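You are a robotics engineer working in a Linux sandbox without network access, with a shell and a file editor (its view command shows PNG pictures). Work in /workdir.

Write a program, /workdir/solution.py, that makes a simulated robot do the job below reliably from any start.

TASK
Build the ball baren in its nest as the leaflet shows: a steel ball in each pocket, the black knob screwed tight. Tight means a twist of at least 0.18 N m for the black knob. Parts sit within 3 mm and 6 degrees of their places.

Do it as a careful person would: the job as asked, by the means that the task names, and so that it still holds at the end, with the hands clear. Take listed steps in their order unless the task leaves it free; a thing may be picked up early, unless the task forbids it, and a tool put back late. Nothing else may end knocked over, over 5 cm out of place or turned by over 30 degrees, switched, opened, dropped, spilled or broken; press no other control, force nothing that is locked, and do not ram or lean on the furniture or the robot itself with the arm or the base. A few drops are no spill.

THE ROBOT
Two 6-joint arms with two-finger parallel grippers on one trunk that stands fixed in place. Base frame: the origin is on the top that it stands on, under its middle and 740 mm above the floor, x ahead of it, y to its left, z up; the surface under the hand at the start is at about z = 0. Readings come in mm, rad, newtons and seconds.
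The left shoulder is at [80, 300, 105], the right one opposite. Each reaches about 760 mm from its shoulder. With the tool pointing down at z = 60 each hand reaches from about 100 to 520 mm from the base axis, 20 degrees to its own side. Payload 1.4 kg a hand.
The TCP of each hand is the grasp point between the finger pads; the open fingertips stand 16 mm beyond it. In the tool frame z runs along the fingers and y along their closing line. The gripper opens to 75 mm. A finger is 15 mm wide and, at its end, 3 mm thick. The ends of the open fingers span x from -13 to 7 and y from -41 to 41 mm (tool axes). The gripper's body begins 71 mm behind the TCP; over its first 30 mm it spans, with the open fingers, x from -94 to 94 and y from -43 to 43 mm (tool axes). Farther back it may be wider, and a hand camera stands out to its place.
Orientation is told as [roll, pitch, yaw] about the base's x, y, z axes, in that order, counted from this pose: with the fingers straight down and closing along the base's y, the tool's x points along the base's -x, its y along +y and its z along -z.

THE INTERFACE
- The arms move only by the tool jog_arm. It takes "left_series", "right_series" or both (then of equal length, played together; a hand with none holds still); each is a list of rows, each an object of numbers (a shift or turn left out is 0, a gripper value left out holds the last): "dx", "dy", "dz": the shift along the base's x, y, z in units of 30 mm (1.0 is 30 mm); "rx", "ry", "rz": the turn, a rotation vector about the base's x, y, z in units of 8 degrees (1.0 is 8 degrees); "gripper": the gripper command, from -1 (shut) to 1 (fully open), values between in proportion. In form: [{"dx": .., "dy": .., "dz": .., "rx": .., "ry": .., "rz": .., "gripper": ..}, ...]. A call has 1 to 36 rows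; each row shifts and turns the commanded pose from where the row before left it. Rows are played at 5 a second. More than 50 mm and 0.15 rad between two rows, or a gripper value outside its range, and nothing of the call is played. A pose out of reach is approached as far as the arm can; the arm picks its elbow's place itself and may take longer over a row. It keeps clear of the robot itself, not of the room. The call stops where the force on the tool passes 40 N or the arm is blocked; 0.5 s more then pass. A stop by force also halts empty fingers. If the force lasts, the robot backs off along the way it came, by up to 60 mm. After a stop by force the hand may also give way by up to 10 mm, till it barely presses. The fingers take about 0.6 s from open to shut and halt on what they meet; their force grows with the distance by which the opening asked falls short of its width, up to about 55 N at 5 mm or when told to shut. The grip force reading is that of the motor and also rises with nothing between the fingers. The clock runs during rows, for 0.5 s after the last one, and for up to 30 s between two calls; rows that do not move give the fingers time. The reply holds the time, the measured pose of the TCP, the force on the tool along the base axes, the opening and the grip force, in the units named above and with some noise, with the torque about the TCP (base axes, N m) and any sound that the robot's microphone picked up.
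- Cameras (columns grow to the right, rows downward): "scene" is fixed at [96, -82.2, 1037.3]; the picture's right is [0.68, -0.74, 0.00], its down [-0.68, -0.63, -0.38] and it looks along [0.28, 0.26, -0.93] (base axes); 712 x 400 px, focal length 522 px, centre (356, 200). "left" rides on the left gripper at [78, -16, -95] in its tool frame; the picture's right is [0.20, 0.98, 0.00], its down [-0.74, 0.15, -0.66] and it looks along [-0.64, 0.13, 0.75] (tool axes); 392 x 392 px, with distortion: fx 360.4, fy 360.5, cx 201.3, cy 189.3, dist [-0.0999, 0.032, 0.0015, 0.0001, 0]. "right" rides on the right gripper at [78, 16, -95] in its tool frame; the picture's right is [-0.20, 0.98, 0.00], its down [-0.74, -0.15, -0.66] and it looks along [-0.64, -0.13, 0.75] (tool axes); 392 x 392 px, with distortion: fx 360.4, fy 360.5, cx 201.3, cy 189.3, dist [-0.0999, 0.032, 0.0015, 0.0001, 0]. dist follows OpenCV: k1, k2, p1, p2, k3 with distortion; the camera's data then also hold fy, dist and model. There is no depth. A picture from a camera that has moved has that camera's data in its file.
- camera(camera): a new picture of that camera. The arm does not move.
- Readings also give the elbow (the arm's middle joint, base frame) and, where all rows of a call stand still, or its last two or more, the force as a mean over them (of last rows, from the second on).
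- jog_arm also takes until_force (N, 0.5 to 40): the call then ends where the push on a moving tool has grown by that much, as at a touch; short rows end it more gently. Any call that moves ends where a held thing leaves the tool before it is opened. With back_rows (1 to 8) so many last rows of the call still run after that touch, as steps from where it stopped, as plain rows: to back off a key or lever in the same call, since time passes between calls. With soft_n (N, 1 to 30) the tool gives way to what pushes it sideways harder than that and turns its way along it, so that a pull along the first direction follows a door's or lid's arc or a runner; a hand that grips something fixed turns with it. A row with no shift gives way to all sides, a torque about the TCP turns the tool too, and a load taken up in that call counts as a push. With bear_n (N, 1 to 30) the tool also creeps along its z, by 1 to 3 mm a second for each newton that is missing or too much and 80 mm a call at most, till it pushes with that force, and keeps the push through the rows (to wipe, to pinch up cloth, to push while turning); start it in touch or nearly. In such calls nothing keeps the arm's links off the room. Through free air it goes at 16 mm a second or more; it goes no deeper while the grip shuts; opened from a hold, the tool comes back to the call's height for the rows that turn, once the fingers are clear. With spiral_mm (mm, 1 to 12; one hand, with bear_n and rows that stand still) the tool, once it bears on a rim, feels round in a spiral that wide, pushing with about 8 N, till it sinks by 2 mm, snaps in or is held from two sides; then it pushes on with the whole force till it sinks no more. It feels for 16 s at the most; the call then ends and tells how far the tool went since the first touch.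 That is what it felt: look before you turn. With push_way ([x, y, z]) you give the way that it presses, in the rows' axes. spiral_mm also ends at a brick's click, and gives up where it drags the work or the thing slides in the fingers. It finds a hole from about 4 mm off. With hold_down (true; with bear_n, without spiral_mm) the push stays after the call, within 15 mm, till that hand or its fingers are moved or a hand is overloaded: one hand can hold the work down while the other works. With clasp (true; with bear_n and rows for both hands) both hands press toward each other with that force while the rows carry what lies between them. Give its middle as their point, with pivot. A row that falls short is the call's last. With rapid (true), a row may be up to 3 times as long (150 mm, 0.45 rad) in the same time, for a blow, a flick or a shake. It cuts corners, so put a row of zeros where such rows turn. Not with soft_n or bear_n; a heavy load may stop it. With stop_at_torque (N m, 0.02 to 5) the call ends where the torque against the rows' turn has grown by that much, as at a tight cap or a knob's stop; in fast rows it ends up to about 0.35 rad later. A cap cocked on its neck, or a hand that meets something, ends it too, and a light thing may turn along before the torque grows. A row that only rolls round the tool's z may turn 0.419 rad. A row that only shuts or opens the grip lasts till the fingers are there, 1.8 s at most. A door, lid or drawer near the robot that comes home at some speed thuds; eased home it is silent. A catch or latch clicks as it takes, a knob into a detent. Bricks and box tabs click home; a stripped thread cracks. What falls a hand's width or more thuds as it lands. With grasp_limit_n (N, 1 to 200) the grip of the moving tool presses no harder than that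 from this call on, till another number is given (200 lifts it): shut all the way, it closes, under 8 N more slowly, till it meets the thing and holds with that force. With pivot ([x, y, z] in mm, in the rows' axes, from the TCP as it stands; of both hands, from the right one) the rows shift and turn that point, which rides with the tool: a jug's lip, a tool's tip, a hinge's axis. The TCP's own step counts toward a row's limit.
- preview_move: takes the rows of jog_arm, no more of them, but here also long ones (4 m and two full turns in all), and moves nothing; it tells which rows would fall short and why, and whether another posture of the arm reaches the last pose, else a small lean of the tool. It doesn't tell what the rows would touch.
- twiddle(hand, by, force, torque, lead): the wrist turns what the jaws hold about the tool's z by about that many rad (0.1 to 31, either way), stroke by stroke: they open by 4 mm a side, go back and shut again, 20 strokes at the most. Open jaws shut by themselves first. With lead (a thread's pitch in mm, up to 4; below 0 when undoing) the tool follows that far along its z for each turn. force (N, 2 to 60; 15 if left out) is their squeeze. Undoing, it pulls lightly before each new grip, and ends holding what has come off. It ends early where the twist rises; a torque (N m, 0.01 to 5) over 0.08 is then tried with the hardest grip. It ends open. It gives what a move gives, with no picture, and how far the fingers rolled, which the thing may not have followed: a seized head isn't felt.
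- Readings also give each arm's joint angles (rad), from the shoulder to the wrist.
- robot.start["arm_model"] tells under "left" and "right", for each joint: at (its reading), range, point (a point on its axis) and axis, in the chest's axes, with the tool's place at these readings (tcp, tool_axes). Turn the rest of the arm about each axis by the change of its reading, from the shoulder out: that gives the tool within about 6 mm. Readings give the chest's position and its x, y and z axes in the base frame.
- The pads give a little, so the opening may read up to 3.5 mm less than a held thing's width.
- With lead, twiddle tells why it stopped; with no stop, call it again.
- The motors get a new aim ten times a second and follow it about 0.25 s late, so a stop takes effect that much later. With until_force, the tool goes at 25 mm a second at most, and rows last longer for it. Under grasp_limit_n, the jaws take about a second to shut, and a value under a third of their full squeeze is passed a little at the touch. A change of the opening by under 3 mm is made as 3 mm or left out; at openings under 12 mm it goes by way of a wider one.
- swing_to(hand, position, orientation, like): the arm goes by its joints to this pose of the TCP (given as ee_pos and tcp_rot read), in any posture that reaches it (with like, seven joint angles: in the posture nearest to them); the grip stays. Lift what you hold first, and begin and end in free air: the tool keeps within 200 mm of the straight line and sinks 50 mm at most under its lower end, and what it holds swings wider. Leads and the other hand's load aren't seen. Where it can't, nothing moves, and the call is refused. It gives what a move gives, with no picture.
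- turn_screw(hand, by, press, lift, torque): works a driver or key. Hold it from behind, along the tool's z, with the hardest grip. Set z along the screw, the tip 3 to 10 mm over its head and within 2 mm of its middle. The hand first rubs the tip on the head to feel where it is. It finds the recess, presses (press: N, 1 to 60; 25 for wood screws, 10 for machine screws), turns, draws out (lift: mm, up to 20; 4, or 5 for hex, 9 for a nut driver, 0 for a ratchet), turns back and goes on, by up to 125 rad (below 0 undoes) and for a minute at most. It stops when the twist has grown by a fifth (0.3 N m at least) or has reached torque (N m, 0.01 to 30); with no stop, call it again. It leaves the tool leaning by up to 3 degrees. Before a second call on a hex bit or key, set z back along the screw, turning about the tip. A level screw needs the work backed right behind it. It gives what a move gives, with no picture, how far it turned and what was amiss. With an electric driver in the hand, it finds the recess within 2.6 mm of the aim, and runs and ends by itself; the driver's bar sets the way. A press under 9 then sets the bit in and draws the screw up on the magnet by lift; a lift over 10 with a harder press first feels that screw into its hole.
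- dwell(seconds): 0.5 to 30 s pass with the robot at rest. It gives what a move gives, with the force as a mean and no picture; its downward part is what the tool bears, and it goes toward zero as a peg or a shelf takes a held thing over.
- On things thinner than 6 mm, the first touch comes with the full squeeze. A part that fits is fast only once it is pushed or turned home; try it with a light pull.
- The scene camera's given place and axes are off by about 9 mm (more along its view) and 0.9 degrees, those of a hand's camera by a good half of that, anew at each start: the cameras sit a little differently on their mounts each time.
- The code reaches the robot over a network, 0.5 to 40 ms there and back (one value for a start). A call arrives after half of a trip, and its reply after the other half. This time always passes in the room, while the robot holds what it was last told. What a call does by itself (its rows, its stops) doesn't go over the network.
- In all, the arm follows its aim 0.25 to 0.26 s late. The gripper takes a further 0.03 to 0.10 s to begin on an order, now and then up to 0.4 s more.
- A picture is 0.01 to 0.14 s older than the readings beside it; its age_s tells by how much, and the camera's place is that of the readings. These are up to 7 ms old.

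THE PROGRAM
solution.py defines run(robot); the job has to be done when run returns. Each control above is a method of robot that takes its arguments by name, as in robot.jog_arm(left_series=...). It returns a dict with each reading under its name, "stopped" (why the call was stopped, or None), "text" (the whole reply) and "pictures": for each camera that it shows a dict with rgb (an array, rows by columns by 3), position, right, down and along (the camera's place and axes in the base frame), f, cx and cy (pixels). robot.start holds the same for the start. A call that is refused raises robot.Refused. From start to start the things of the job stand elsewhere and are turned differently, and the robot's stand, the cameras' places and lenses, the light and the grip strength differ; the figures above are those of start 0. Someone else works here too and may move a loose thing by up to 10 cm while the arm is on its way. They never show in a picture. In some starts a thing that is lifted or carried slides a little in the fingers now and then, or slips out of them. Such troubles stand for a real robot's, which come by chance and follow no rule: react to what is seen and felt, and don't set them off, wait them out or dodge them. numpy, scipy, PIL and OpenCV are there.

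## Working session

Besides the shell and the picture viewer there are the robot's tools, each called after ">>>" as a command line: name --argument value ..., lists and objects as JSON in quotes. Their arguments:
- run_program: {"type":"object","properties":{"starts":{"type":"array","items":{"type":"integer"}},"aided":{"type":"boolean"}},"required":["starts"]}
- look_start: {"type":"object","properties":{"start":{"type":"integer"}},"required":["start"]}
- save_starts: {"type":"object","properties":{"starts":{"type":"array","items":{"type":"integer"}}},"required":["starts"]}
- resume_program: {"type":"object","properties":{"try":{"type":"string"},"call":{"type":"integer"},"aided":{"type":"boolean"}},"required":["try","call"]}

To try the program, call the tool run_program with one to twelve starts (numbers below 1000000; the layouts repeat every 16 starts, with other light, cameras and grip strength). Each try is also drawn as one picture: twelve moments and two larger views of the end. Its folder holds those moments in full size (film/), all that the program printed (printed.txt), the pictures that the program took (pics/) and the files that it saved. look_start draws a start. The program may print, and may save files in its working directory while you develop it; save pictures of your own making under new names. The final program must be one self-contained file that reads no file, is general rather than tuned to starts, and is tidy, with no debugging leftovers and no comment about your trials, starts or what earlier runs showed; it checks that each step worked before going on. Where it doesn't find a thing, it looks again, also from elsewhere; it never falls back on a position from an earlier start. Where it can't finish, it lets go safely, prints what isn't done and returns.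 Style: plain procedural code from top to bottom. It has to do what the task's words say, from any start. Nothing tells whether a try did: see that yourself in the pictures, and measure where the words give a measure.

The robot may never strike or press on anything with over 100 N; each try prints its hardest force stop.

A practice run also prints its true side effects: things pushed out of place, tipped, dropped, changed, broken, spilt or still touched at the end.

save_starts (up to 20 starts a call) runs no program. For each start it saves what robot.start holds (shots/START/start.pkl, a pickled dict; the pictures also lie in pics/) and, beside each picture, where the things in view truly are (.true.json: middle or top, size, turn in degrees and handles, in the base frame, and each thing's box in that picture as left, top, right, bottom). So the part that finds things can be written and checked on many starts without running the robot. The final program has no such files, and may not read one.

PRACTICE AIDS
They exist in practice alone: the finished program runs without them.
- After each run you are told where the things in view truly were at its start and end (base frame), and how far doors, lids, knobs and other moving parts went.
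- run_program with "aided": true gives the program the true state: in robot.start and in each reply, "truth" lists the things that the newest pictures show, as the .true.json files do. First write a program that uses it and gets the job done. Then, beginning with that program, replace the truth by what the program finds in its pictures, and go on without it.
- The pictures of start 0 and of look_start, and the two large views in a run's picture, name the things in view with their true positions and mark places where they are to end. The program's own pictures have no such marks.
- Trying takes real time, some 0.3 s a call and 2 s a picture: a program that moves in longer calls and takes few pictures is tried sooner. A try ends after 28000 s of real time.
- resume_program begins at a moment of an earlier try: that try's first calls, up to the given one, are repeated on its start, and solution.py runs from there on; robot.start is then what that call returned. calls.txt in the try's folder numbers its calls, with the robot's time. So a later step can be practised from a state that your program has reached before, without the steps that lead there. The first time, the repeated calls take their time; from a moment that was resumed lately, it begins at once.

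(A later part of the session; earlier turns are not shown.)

View /tmp/m.png

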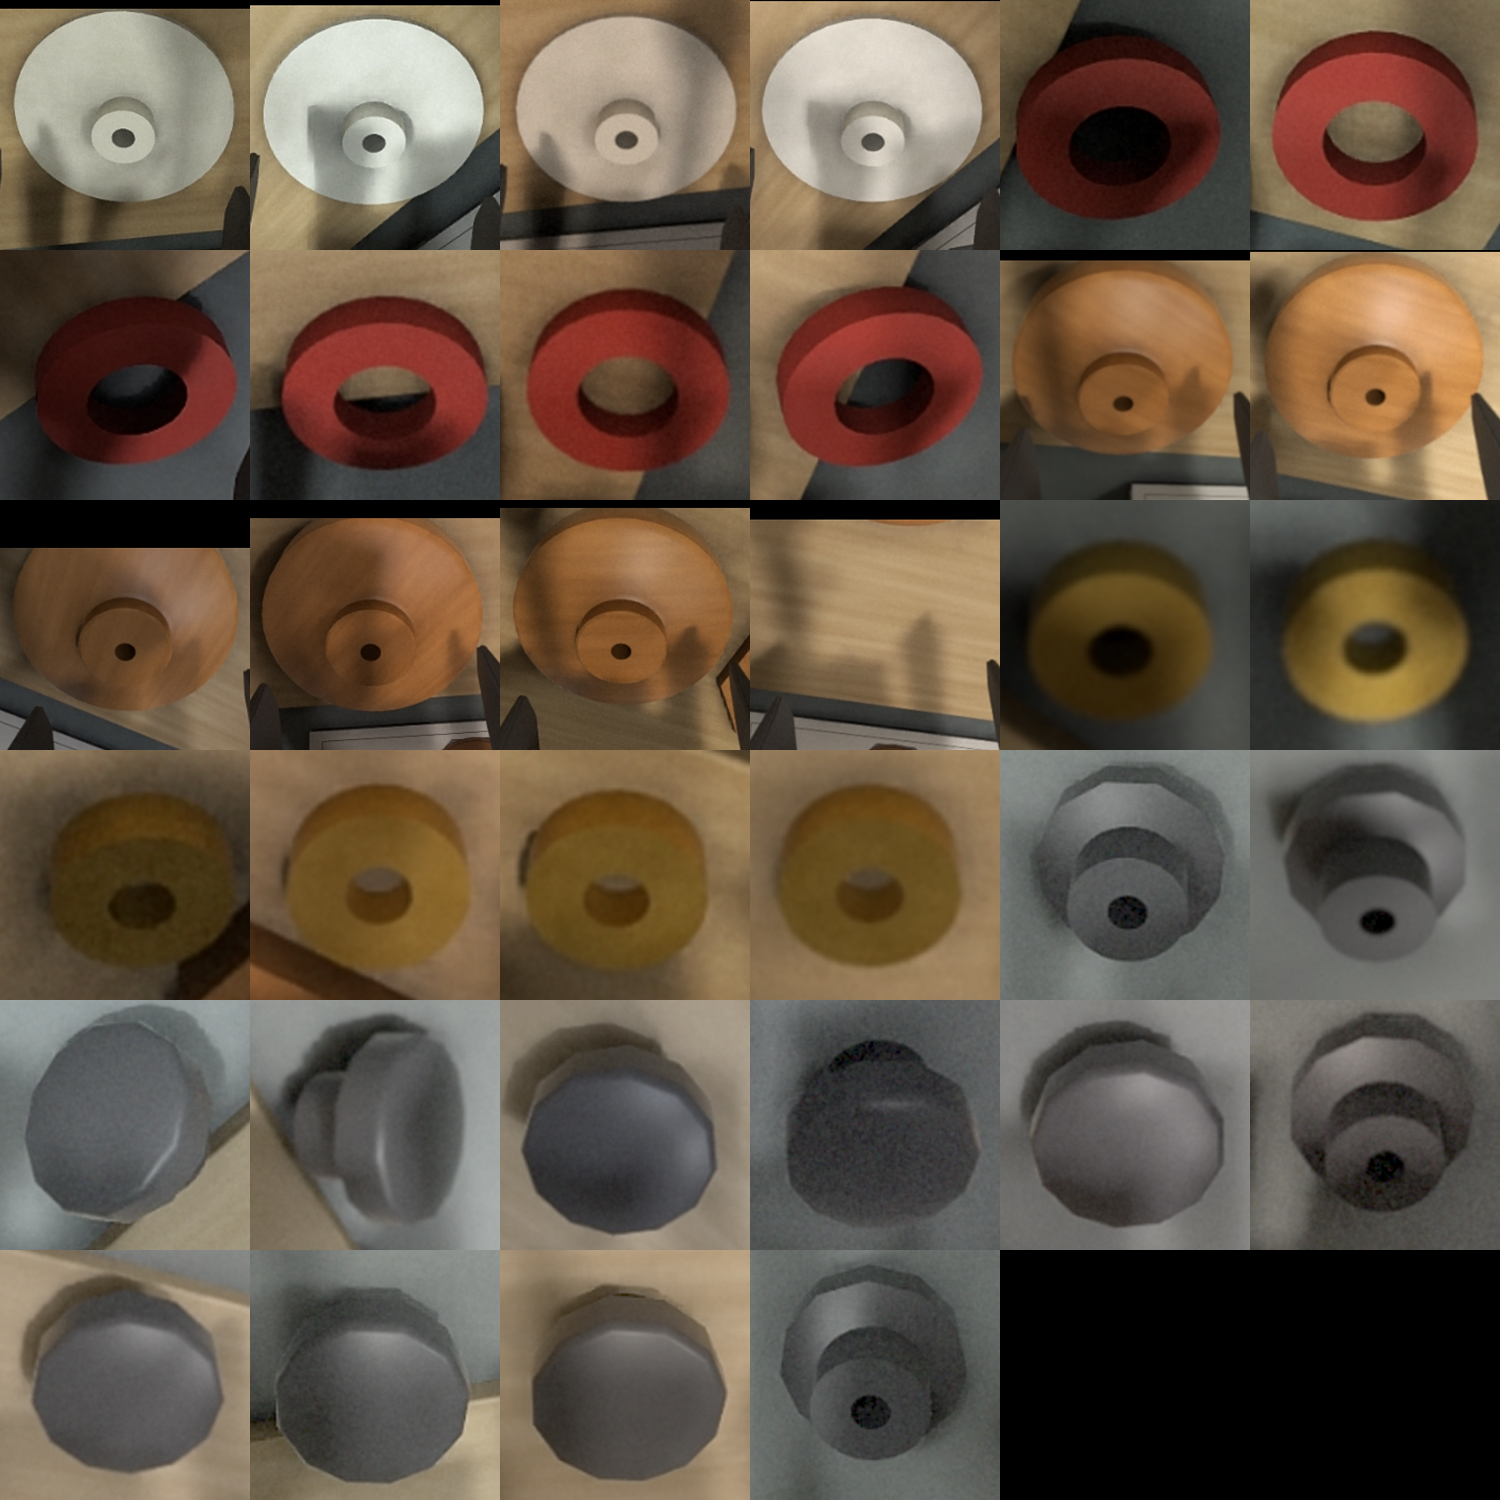

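```bash
cd /workdir; ls; ls dev; cat dev/main.py
```

```text
dev
pics
runs
shots
solution.py
start0
__pycache__
cal.pkl
data.py
exp1.py
fake.py
harness.py
kin.py
main.py
mont.py
t1.py
t10.py
t2.py
t3.py
t4.py
t5.py
t6.py
t7.py
t8.py
t9.py
vis.py
"""Builds the ball baren: eight balls, thrust disc, cushion ring, cover, collar, knob."""
import cv2
import numpy as np
from scipy.optimize import least_squares
from scipy.spatial.transform import Rotation

inv, norm, rad = np.linalg.inv, np.linalg.norm, np.radians
UP = np.array([0.0, 0.0, 1.0])
POINTING_DOWN = np.diag([-1.0, 1.0, -1.0])
TABLE_Z, BOARD_Z, PLATE_Z, STUD_Z = 0.0, 9.0, 23.0, 75.0
POCKET_CIRCLE, BALL_RADIUS = 33.0, 8.0
TIP = 16.0


class Trouble(Exception):
    """A step that could not be done."""


# ---------------------------------------------------------------- geometry

def turn(vector):
    """Rotation matrices of rotation vectors."""
    vector = np.asarray(vector, float)
    return Rotation.from_rotvec(vector.reshape(-1, 3)).as_matrix().reshape(vector.shape + (3,))


def turn_vector(matrix):
    return Rotation.from_matrix(matrix.reshape(-1, 3, 3)).as_rotvec().reshape(matrix.shape[:-1])


def frame(rotation=np.eye(3), origin=(0.0, 0.0, 0.0)):
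    rotation, origin = np.asarray(rotation, float), np.asarray(origin, float)
    pose = np.zeros(np.broadcast_shapes(rotation.shape[:-2], origin.shape[:-1]) + (4, 4))
    pose[..., :3, :3], pose[..., :3, 3], pose[..., 3, 3] = rotation, origin, 1.0
    return pose


def nudge(six):
    """The pose of a shift (mm) and a rotation vector (degrees)."""
    six = np.asarray(six, float)
    return frame(turn(rad(six[..., 3:])), six[..., :3])


def shifted(pose, shift):
    return frame(origin=shift) @ pose


def place(pose, points):
    return np.asarray(points, float) @ np.swapaxes(pose[..., :3, :3], -1, -2) + pose[..., None, :3, 3]


def unit(vector):
    return vector / (norm(vector, axis=-1, keepdims=True) + 1e-12)


def attitude(yaw, lean, roll=0.0):
    """Tool axes: heading yaw, fingers leaning away from the camera by lean (all in degrees)."""
    angles = np.stack(np.broadcast_arrays(yaw, roll, -np.asarray(lean)), -1).astype(float)
    matrix = Rotation.from_euler('ZXY', angles.reshape(-1, 3), degrees=True).as_matrix()
    return matrix.reshape(angles.shape + (3,)) @ POINTING_DOWN


def grid(*axes):
    return [a.ravel().astype(float) for a in np.meshgrid(*axes, indexing='ij')]


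# ---------------------------------------------------------------- arm model

JOINTS = [0, 1, 3, 4, 5, 6]
OFFSETS, SAG, FOOT, MOUNT = slice(0, 6), slice(6, 12), slice(12, 18), slice(18, 24)
ERROR_SPREAD = np.array([1, 1, 1.5, 2, 2, 5, 0.01, 0.7, 0.7, 1.5, 1.5, 0.01,
                         2, 2, 2, 0.4, 0.4, 0.4, 6, 6, 9, 0.6, 0.6, 0.6])


def tool_reading(reply, name):
    rotation = Rotation.from_euler('xyz', reply[name + '_tcp_rot']).as_matrix()
    return frame(rotation @ POINTING_DOWN, reply[name + '_ee_pos'])


def camera_reading(picture):
    axes = np.array([picture['right'], picture['down'], picture['along']]).T
    return frame(Rotation.from_matrix(axes).as_matrix(), picture['position'])


def make_arm(start, name):
    model, chest = start['arm_model'][name], np.array(start['chest position'])
    axes = Rotation.from_matrix(np.array(model['tool_axes']).T).as_matrix()
    return {'name': name, 'side': 1 if name == 'left' else -1,
            'at': np.array(model['at'])[JOINTS], 'range': np.array(model['range'])[JOINTS],
            'points': np.array(model['point'])[JOINTS] + chest, 'axes': unit(np.array(model['axis'])[JOINTS]),
            'tool': frame(axes, np.array(model['tcp']) + chest),
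            'mount': inv(tool_reading(start, name)) @ camera_reading(start['pictures'][name]),
            'lens': {k: v for k, v in start['pictures'][name].items() if k != 'rgb'},
            'errors': np.zeros(24), 'plate_views': [], 'finger_view': None, 'opening': 75.0}


def chain(arm, joints):
    """Tool poses of the ideal arm, with its joints' points and axes."""
    pose, points, axes = frame(origin=np.zeros(joints.shape[:-1] + (3,))), [], []
    for i, (point, axis) in enumerate(zip(arm['points'], arm['axes'])):
        points.append(pose[..., :3, :3] @ point + pose[..., :3, 3])
        axes.append(pose[..., :3, :3] @ axis)
        rotation = turn((joints[..., i] - arm['at'][i])[..., None] * axis)
        pose = pose @ frame(rotation, point - rotation @ point)
    return pose @ arm['tool'], np.stack(points, -2), np.stack(axes, -2)


def true_chain(arm, joints, errors=None):
    """The same for the real arm, whose joints are offset and sag under the hand's weight."""
    errors = arm['errors'] if errors is None else errors
    pose, points, axes = chain(arm, joints)
    levers = (np.cross(place(pose, [[-40, 0, -130]]) - points, -UP) * axes).sum(-1) / 300
    pose, points, axes = chain(arm, joints + rad(errors[OFFSETS] + errors[SAG] * levers))
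    foot = frame(origin=arm['points'][0]) @ nudge(errors[FOOT]) @ frame(origin=-arm['points'][0])
    return foot @ pose, points, axes


def bearing(arm, point):
    away = np.asarray(point)[..., :2] - arm['points'][0][:2]
    return np.degrees(np.arctan2(away[..., 1], away[..., 0]))


def solve(arm, goals, joints=None, margin=0.04):
    """Joint readings for true tool poses, and how far each pose is missed (mm plus degrees)."""
    low, high = arm['range'][:, 0] + margin, arm['range'][:, 1] - margin
    if joints is None:
        heading = rad(bearing(arm, goals[..., :3, 3]))
        roll = (np.arctan2(-goals[..., 0, 1], goals[..., 1, 1]) - heading + np.pi) % (2 * np.pi) - np.pi
        joints = np.zeros(goals.shape[:-2] + (6,)) + arm['at']
        joints[..., 0], joints[..., 3] = heading * np.sign(arm['axes'][0][2]), 1.2
        joints[..., 5] = roll * np.sign(arm['axes'][5][2])
    for _ in range(25):
        joints = np.clip(joints, low, high)
        pose, points, axes = true_chain(arm, joints)
        miss = np.concatenate([goals[..., :3, 3] - pose[..., :3, 3],
                               40 * turn_vector(goals[..., :3, :3] @ np.swapaxes(pose[..., :3, :3], -1, -2))], -1)
        slopes = np.concatenate([np.cross(axes, pose[..., None, :3, 3] - points), 40 * axes], -1)
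        for _ in range(2):
            step = np.linalg.solve(slopes @ np.swapaxes(slopes, -1, -2) + 4 * np.eye(6), slopes @ miss[..., None])[..., 0]
            blocked = ((joints <= low) & (step < 0)) | ((joints >= high) & (step > 0))
            slopes = slopes * ~blocked[..., None]
        if np.abs(step).max() < 1e-4:
            break
        joints = joints + step * np.minimum(1, 0.4 / (np.abs(step).max(-1, keepdims=True) + 1e-9))
    return np.clip(joints, low, high), norm(miss[..., :3], axis=-1) + np.degrees(norm(miss[..., 3:], axis=-1) / 40)


def joints_now(job, arm):
    return np.array(job['reply'][arm['name'] + '_joint angles'])[JOINTS]


def correction(arm, joints, errors=None):
    """What turns a pose that is read at these joints into the true one."""
    return true_chain(arm, joints, errors)[0] @ inv(chain(arm, joints)[0])


def tool_now(job, arm):
    return correction(arm, joints_now(job, arm)) @ tool_reading(job['reply'], arm['name'])


def width_now(job, arm):
    return job['reply'][arm['name'] + '_grip_width']


def camera_mount(arm):
    return arm['mount'] @ nudge(arm['errors'][MOUNT])


# ---------------------------------------------------------------- motion

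def rows_between(poses):
    shifts = np.diff(poses[:, :3, 3], axis=0) / 30
    turns = np.degrees(turn_vector(poses[1:, :3, :3] @ np.swapaxes(poses[:-1, :3, :3], -1, -2))) / 8
    return [dict(zip(('dx', 'dy', 'dz', 'rx', 'ry', 'rz'), map(float, row))) for row in np.hstack([shifts, turns])]


def play(job, arm, rows, **options):
    """Plays rows in as many calls as they need; tells why the arm stopped, if it did."""
    for first in range(0, len(rows), 36):
        job['reply'] = job['robot'].jog_arm(**{arm['name'] + '_series': rows[first:first + 36]}, **options)
        if job['reply']['stopped']:
            break
    return job['reply']['stopped']


def legs(arm, stations, stride):
    """Joint readings along a way through the stations; the height changes evenly on each leg."""
    way = [stations[:1]]
    for a, b in zip(stations[:-1], stations[1:]):
        ends = true_chain(arm, np.array([a, b]))[0]
        length = norm(ends[1, :3, 3] - ends[0, :3, 3])
        angle = max(norm(turn_vector(ends[1, :3, :3] @ ends[0, :3, :3].T)), np.abs(b - a).max())
        count = int(np.ceil(max(length / stride, angle / min(0.11, stride / 150), 1)))
        share = np.arange(1, count + 1)[:, None] / count
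        joints = a + share * (b - a)
        goals = true_chain(arm, joints)[0]
        line = ends[0, :3, 3] + share * (ends[1, :3, 3] - ends[0, :3, 3])
        straight = slice(0, 3) if norm(ends[1, :2, 3] - ends[0, :2, 3]) < 80 else slice(2, 3)
        goals[:, straight, 3] = line[:, straight]
        way.append(solve(arm, goals, joints, margin=0.02)[0])
    return np.concatenate(way)


def follow(job, arm, way, rest=2, **options):
    poses = chain(arm, way)[0]
    poses[0] = tool_reading(job['reply'], arm['name'])
    return play(job, arm, rows_between(poses) + [{}] * rest, **options)


def move(job, arm, goal, stride=10.0, rest=2, **options):
    """A short straight move to a true tool pose."""
    here = joints_now(job, arm)
    way = legs(arm, np.array([here, solve(arm, goal, here, margin=0.02)[0]]), stride)
    return follow(job, arm, way, rest, **options)


def set_opening(job, arm, width):
    if abs(width - arm['opening']) > 0.5:
        arm['opening'] = width
        play(job, arm, [{'gripper': float(np.clip(width / 37.5 - 1, -1, 1))}])


# ---------------------------------------------------------------- cameras and edges

def project(lens, points):
    depth = np.maximum(points[..., 2], 1e-3)
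    x, y = np.clip(points[..., 0] / depth, -1.5, 1.5), np.clip(points[..., 1] / depth, -1.5, 1.5)
    k1, k2, p1, p2 = lens.get('dist', np.zeros(5))[:4]
    r2 = x * x + y * y
    scale = 1 + k1 * r2 + k2 * r2 * r2
    return np.stack([lens['f'] * (x * scale + 2 * p1 * x * y + p2 * (r2 + 2 * x * x)) + lens['cx'],
                     lens.get('fy', lens['f']) * (y * scale + p1 * (r2 + 2 * y * y) + 2 * p2 * x * y) + lens['cy']], -1)


def rays(lens, pixels):
    matrix = np.array([[lens['f'], 0, lens['cx']], [0, lens.get('fy', lens['f']), lens['cy']], [0, 0, 1.0]])
    flat = cv2.undistortPoints(np.array(pixels, float).reshape(-1, 1, 2), matrix, np.array(lens.get('dist', np.zeros(5))))
    return unit(np.c_[flat[:, 0], np.ones(len(flat))])


def pixels_of(view, points):
    return project(view['lens'], place(inv(view['pose']), points))


def on_level(view, pixels, height):
    """Where the pixels' rays meet the level plane at this height."""
    ways = rays(view['lens'], pixels) @ view['pose'][:3, :3].T
    eye = view['pose'][:3, 3]
    return eye + ways * ((height - eye[2]) / np.minimum(ways[:, 2], -1e-3))[:, None]


def sample(image, pixels):
    """The image's values at these pixels, 0 outside it."""
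    flat = np.asarray(pixels, np.float32).reshape(-1, 2)
    padded = np.vstack([flat, np.zeros((-len(flat) % 512, 2), np.float32)]).reshape(-1, 512, 2)
    values = cv2.remap(image, padded, None, cv2.INTER_LINEAR, borderMode=cv2.BORDER_CONSTANT)
    return values.reshape((-1,) + image.shape[2:])[:len(flat)].reshape(np.shape(pixels)[:-1] + image.shape[2:])


def make_view(rgb, lens, pose):
    image = cv2.GaussianBlur(rgb.astype(np.float32), (0, 0), 0.8) + 12
    gx, gy = (cv2.Sobel(np.log(image), cv2.CV_32F, *order) / 8 for order in ((1, 0), (0, 1)))
    xx, yy, xy = (gx * gx).sum(2), (gy * gy).sum(2), (gx * gy).sum(2)
    grain = cv2.GaussianBlur(np.dstack([xx - yy, 2 * xy]) / (xx + yy + 0.03 ** 2)[..., None], (0, 0), 1.2)
    free = np.zeros(rgb.shape[:2], np.float32)
    free[2:-2, 2:-2] = 1
    return {'rgb': rgb, 'image': image, 'grain': grain, 'free': free, 'lens': lens, 'pose': pose}


def look(job, arm):
    """A picture from this hand, with its true pose and the fingers masked out."""
    picture = job['robot'].camera(camera=arm['name'])['pictures'][arm['name']]
    joints, reading = joints_now(job, arm), camera_reading(picture)
    tool = correction(arm, joints) @ reading @ inv(arm['mount'])
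    view = make_view(picture['rgb'], arm['lens'], tool @ camera_mount(arm))
    view.update(joints=joints, reading=reading, tool=tool, width=width_now(job, arm))
    mask_fingers(view, arm)
    return view


def ring_edge(radius, height, count=32, middle=(0.0, 0.0)):
    """Edge points: rows of a place and the edge's direction there."""
    angle = (np.arange(count) + 0.5) * 2 * np.pi / count
    cos, sin, zero = np.cos(angle), np.sin(angle), np.zeros(count)
    return np.c_[middle[0] + radius * cos, middle[1] + radius * sin, zero + height, -sin, cos, zero]


def line_edge(a, b, count):
    a, b = np.array(a, float), np.array(b, float)
    share = (np.arange(count)[:, None] + 1) / (count + 1)
    return np.c_[a + share * (b - a), np.tile(unit(b - a), (count, 1))]


def polygon_edge(sides, apothem, height, count):
    angle = (np.arange(sides + 1) + 0.5) * 2 * np.pi / sides
    corners = np.c_[np.cos(angle), np.sin(angle), 0 * angle] * apothem / np.cos(np.pi / sides) + height * UP
    return np.vstack([line_edge(a, b, count) for a, b in zip(corners[:-1], corners[1:])])


def edge_pixels(view, pose, edges):
    """Pixels of a posed model's edge points, and the edges' normals in the picture."""
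    to_camera = inv(view['pose']) @ pose
    pixels = project(view['lens'], place(to_camera, edges[:, :3]))
    along = unit(project(view['lens'], place(to_camera, edges[:, :3] + 0.1 * edges[:, 3:])) - pixels)
    return pixels, np.stack([along[..., 1], -along[..., 0]], -1)


def nearest_edges(view, pixels, normals, reach):
    """How far along each normal the picture has an edge, and how much that edge counts."""
    steps = np.arange(-reach - 1, reach + 1.01, 0.5)
    line = pixels[:, None] + steps[None, :, None] * normals[:, None]
    across = np.c_[-normals[:, 1], normals[:, 0]][:, None]
    profile = sum(sample(view['image'], line + k * across) for k in (-1, 0, 1)) / 3
    slope = norm(profile[:, 2:] - profile[:, :-2], axis=2) / (profile.mean((1, 2))[:, None] + 1)
    peaks = (slope[:, 1:-1] >= slope[:, :-2]) & (slope[:, 1:-1] > slope[:, 2:]) & (sample(view['free'], line[:, 2:-2]) > 0.9)
    merit = np.minimum(slope[:, 1:-1], 0.15) * peaks * np.exp(-0.5 * (steps[2:-2] / (0.8 * reach)) ** 2)
    best, rows = merit.argmax(1) + 1, np.arange(len(pixels))
    before, peak, after = slope[rows, best - 1], slope[rows, best], slope[rows, best + 1]
    offset = steps[best + 1] + 0.25 * (before - after) / np.minimum(before - 2 * peak + after, -1e-6)
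    found = (merit.max(1) > 0.01) & (sample(view['free'], pixels) > 0.9)
    return np.where(found, offset, 0), found * np.minimum(peak / 0.08, 1)


def fit_edges(view, pose, edges_at, spread, reaches=(6, 4, 3, 2, 2, 1.5)):
    """Moves a model onto the picture's edges, held to its pose by spread (mm, degrees).

    Returns the pose and the share of the model's open edge points that the picture confirms."""
    def moved(six):
        return frame(turn(rad(six[..., 3:])) @ pose[:3, :3], pose[:3, 3] + six[..., :3])

    six, hold = np.zeros(6), np.diag(1 / np.square(np.asarray(spread, float)))
    for reach in reaches:
        edges = edges_at(moved(six))
        if len(edges) < 8:
            return pose, 0.0
        pixels, normals = edge_pixels(view, moved(six), edges)
        offsets, weights = nearest_edges(view, pixels, normals, reach)
        tried = pixels_of(view, place(moved(six + 0.01 * np.eye(6)), edges[:, :3]))
        slopes, step = ((tried - pixels) * normals).sum(-1).T / 0.01, np.zeros(6)
        for _ in range(5):
            weighted = slopes.T * weights / (1 + ((offsets - slopes @ step) / (0.25 * reach)) ** 2)
            step = np.linalg.solve(weighted @ slopes + hold, weighted @ offsets - hold @ six)
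        six = six + step
    in_sight = (sample(view['free'], pixels) > 0.9).sum()
    confirmed = (weights * (np.abs(offsets - slopes @ step) < 0.8)).sum()
    return moved(six), confirmed / max(in_sight, 0.4 * len(edges))


def slide_search(view, poses, edges, reach):
    """Slides each of the model's poses across the picture; returns the best match and its score."""
    border = reach + 200
    grain = np.pad(view['grain'] * view['free'][..., None], ((border, border), (border, border), (0, 0)))
    best = (-np.inf, None, None)
    for pose in poses:
        pixels, normals = edge_pixels(view, pose, edges)
        wanted = np.c_[normals[:, 0] ** 2 - normals[:, 1] ** 2, 2 * normals[:, 0] * normals[:, 1]].astype(np.float32)
        spots = np.clip(np.round(pixels), -199, np.array(view['free'].shape[::-1]) + 198).astype(int) + border
        score = sum(grain[y - reach:y + reach + 1, x - reach:x + reach + 1] @ w for (x, y), w in zip(spots, wanted))
        if score.max() > best[0]:
            best = (score.max(), pose, np.array(np.unravel_index(score.argmax(), score.shape)[::-1]) - reach)
    score, pose, shift = best
    local = inv(view['pose']) @ pose
    swing = np.cross(unit(local[:3, 3]), rays(view['lens'], project(view['lens'], local[:3, 3]) + shift)[0])
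    return view['pose'] @ frame(turn(swing)) @ local, score / len(edges)


def nearer_and_farther(view, pose, factors):
    eye = view['pose'][:3, 3]
    return [frame(pose[:3, :3], eye + factor * (pose[:3, 3] - eye)) for factor in factors]


# ---------------------------------------------------------------- fingers

# Corners of a finger in tool axes, y counted outward from its pad: the outer edge from base to tip,
# then across the tip and up the sloping side.
FINGER_OUTLINE = np.array([[5.31, 24.73, -53.0], [5.81, 15.64, -32.0], [5.65, 7.63, -12.53], [5.64, 2.68, 15.14],
                           [5.04, 0.02, 14.63], [-5.86, -0.08, 14.24], [-23.79, 0.33, -5.88], [-49.8, 2.33, -34.0]])


def finger_points(points, side, width):
    return np.asarray(points, float) * [1, side, 1] + [0, side * width / 2, 0]


def finger_edges(width):
    corners = [finger_points(FINGER_OUTLINE, side, width) for side in (-1, 1)]
    return np.vstack([line_edge(c[i], c[i + 1], count) for c in corners for i, count in enumerate((10, 10, 20, 2, 8, 12, 12))])


def mask_fingers(view, arm):
    base = [[6, 27, -75], [6, 0, -75], [-85, 2, -75]]
    hidden = np.zeros(view['free'].shape, np.uint8)
    to_camera = inv(camera_mount(arm))
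    for side in (-1, 1):
        corners = finger_points(np.vstack([FINGER_OUTLINE, base]), side, view['width'])
        for piece in ([2, 3, 4, 5], [0, 1, 2, 4, 5, 6, 7, 8, 9, 10]):
            pixels = project(arm['lens'], place(to_camera, corners[piece]))
            cv2.fillConvexPoly(hidden, cv2.convexHull(np.round(pixels).astype(np.int32)), 1)
    hidden[-45:] = 1
    view['fingers'] = hidden
    view['free'][cv2.dilate(hidden, np.ones((5, 5), np.uint8)) > 0] = 0


# ---------------------------------------------------------------- room to move

def hand_points(arm, width):
    """Points on the surface of the hand, in tool axes."""
    points = []
    for rise in (0, 4, 9, 15, 22, 30, 40, 50, 60, 72, 87):
        front, back = 5.5 + 0.03 * rise, -5.5 - min(rise, 0.9 * rise + 2)
        thick = np.interp(rise, [0, 27, 69, 87], [2.5, 7, 22.5, 26])
        for x in np.linspace(back, front, 3 + rise // 8):
            points += [finger_points([x, y, TIP - rise], side, width) for y in (0, thick) for side in (-1, 1)]
    points += [[x, y, -71] for x in (-94, -60, -25, 10) for y in (-45, 0, 45)]
    points += [[-94, y, z] for y in (-45, 45) for z in (-100, -170, -250)]
    points += [arm['mount'][:3, 3] + 18 * np.array(way) for way in
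               ([0, 0, 1.2], [1, 1, 0.5], [1, -1, 0.5], [-1, 1, 0.5], [-1, -1, 0.5], [1, 0, -1])]
    return np.array(points, float)


def room_around(job, points, posts):
    """Distance of each point from the table, the board, the things behind and beside it, and the posts."""
    height = points[..., 2]
    room = height - TABLE_Z
    if job['plate'] is not None:
        local = (points - job['plate'][:3, 3]) @ job['plate'][:3, :3]
        off_board = np.maximum(np.abs(local[..., 0] - 25) - 140, np.abs(local[..., 1]) - 340)
        room = np.minimum(room, np.maximum(off_board, height - BOARD_Z))
        room = np.minimum(room, 0.8 * (185 - local[..., 0]) + 0.58 * height)
        room = np.minimum(room, np.maximum(local[..., 1] + 365, height - 120))
    for (x, y), radius, top in posts:
        beside, above = np.hypot(points[..., 0] - x, points[..., 1] - y) - radius, height - top
        room = np.minimum(room, np.where((beside > 0) & (above > 0), np.hypot(beside, above), np.maximum(beside, above)))
    return room


def posts_but(job, *left_out):
    """Upright cylinders (middle, radius, top) round the robot's feet, the work and the loose things."""
    posts = [((0, 0), 50, 600)] + [(arm['points'][0][:2], 50, 130) for arm in job['arms']]
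    if job['plate'] is not None and not any(item is job for item in left_out):
        posts += [(job['plate'][:2, 3], radius, top) for radius, top in job['stack']]
    for thing in job['things']:
        if not any(thing is item for item in left_out):
            posts += [(thing['pose'][:2, 3], radius, top) for radius, top in bulk(thing)]
    return posts


def bulk(thing):
    return thing['bulk']


def travel(job, arm, goal, load=(), stride=30.0, spare=10.0):
    """Goes to a true tool pose, on the lowest way that keeps the hand and its load clear."""
    here = joints_now(job, arm)
    there = solve(arm, goal)[0]
    ends = true_chain(arm, np.array([here, there]))[0]
    points = np.vstack([hand_points(arm, width_now(job, arm)), np.reshape(load, (-1, 3))])
    posts = posts_but(job)
    need = min(spare, room_around(job, place(ends, points), posts).min() - 1)
    lowest, best = ends[:, 2, 3].min(), None
    for height in np.arange(lowest, max(lowest + 1, 200), 15):
        raised = ends.copy()
        raised[:, 2, 3] = np.maximum(ends[:, 2, 3], height)
        over = solve(arm, raised, np.array([here, there]))[0]
        stations = [here] + [q for q, end in zip(over, ends) if end[2, 3] < height - 1] + [there]
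        check = true_chain(arm, legs(arm, np.array(stations), 10))[0]
        room = room_around(job, place(check, points), posts)
        worst = min(room.min() - need, room[len(room) // 2].min() - spare if len(room) > 12 else 0)
        if best is None or worst > best[0]:
            best = (worst, stations)
        if worst >= 0:
            break
    return follow(job, arm, legs(arm, np.array(best[1]), stride))


def outlook(arm, heading, reach, height, lean):
    spot = arm['points'][0] * [1, 1, 0] + [reach * np.cos(rad(heading)), reach * np.sin(rad(heading)), height]
    return frame(attitude(heading, lean), spot)


def park(job, arm):
    travel(job, arm, outlook(arm, 25 * arm['side'], 190, 165, 5))


# ---------------------------------------------------------------- the plate, and calibration on it

POCKETS = POCKET_CIRCLE * np.array([[np.cos(a), np.sin(a), 0] for a in np.arange(8) * np.pi / 4])
PLATE_EDGES = np.vstack([polygon_edge(8, 50, 0, 14)] + [ring_edge(9.85, 0, 20, p) for p in POCKETS])


def fit_plate(view, guess, reach, turns=(0,), depths=(1,)):
    poses = [pose for angle in turns for pose in nearer_and_farther(view, guess @ nudge([0, 0, 0, 0, 0, angle]), depths)]
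    pose = slide_search(view, poses, PLATE_EDGES[::2], reach)[0]
    return fit_edges(view, pose, lambda _: PLATE_EDGES, [20, 20, 20, 8, 8, 8], (6, 4, 3, 2, 2, 1.5, 1.5))
```

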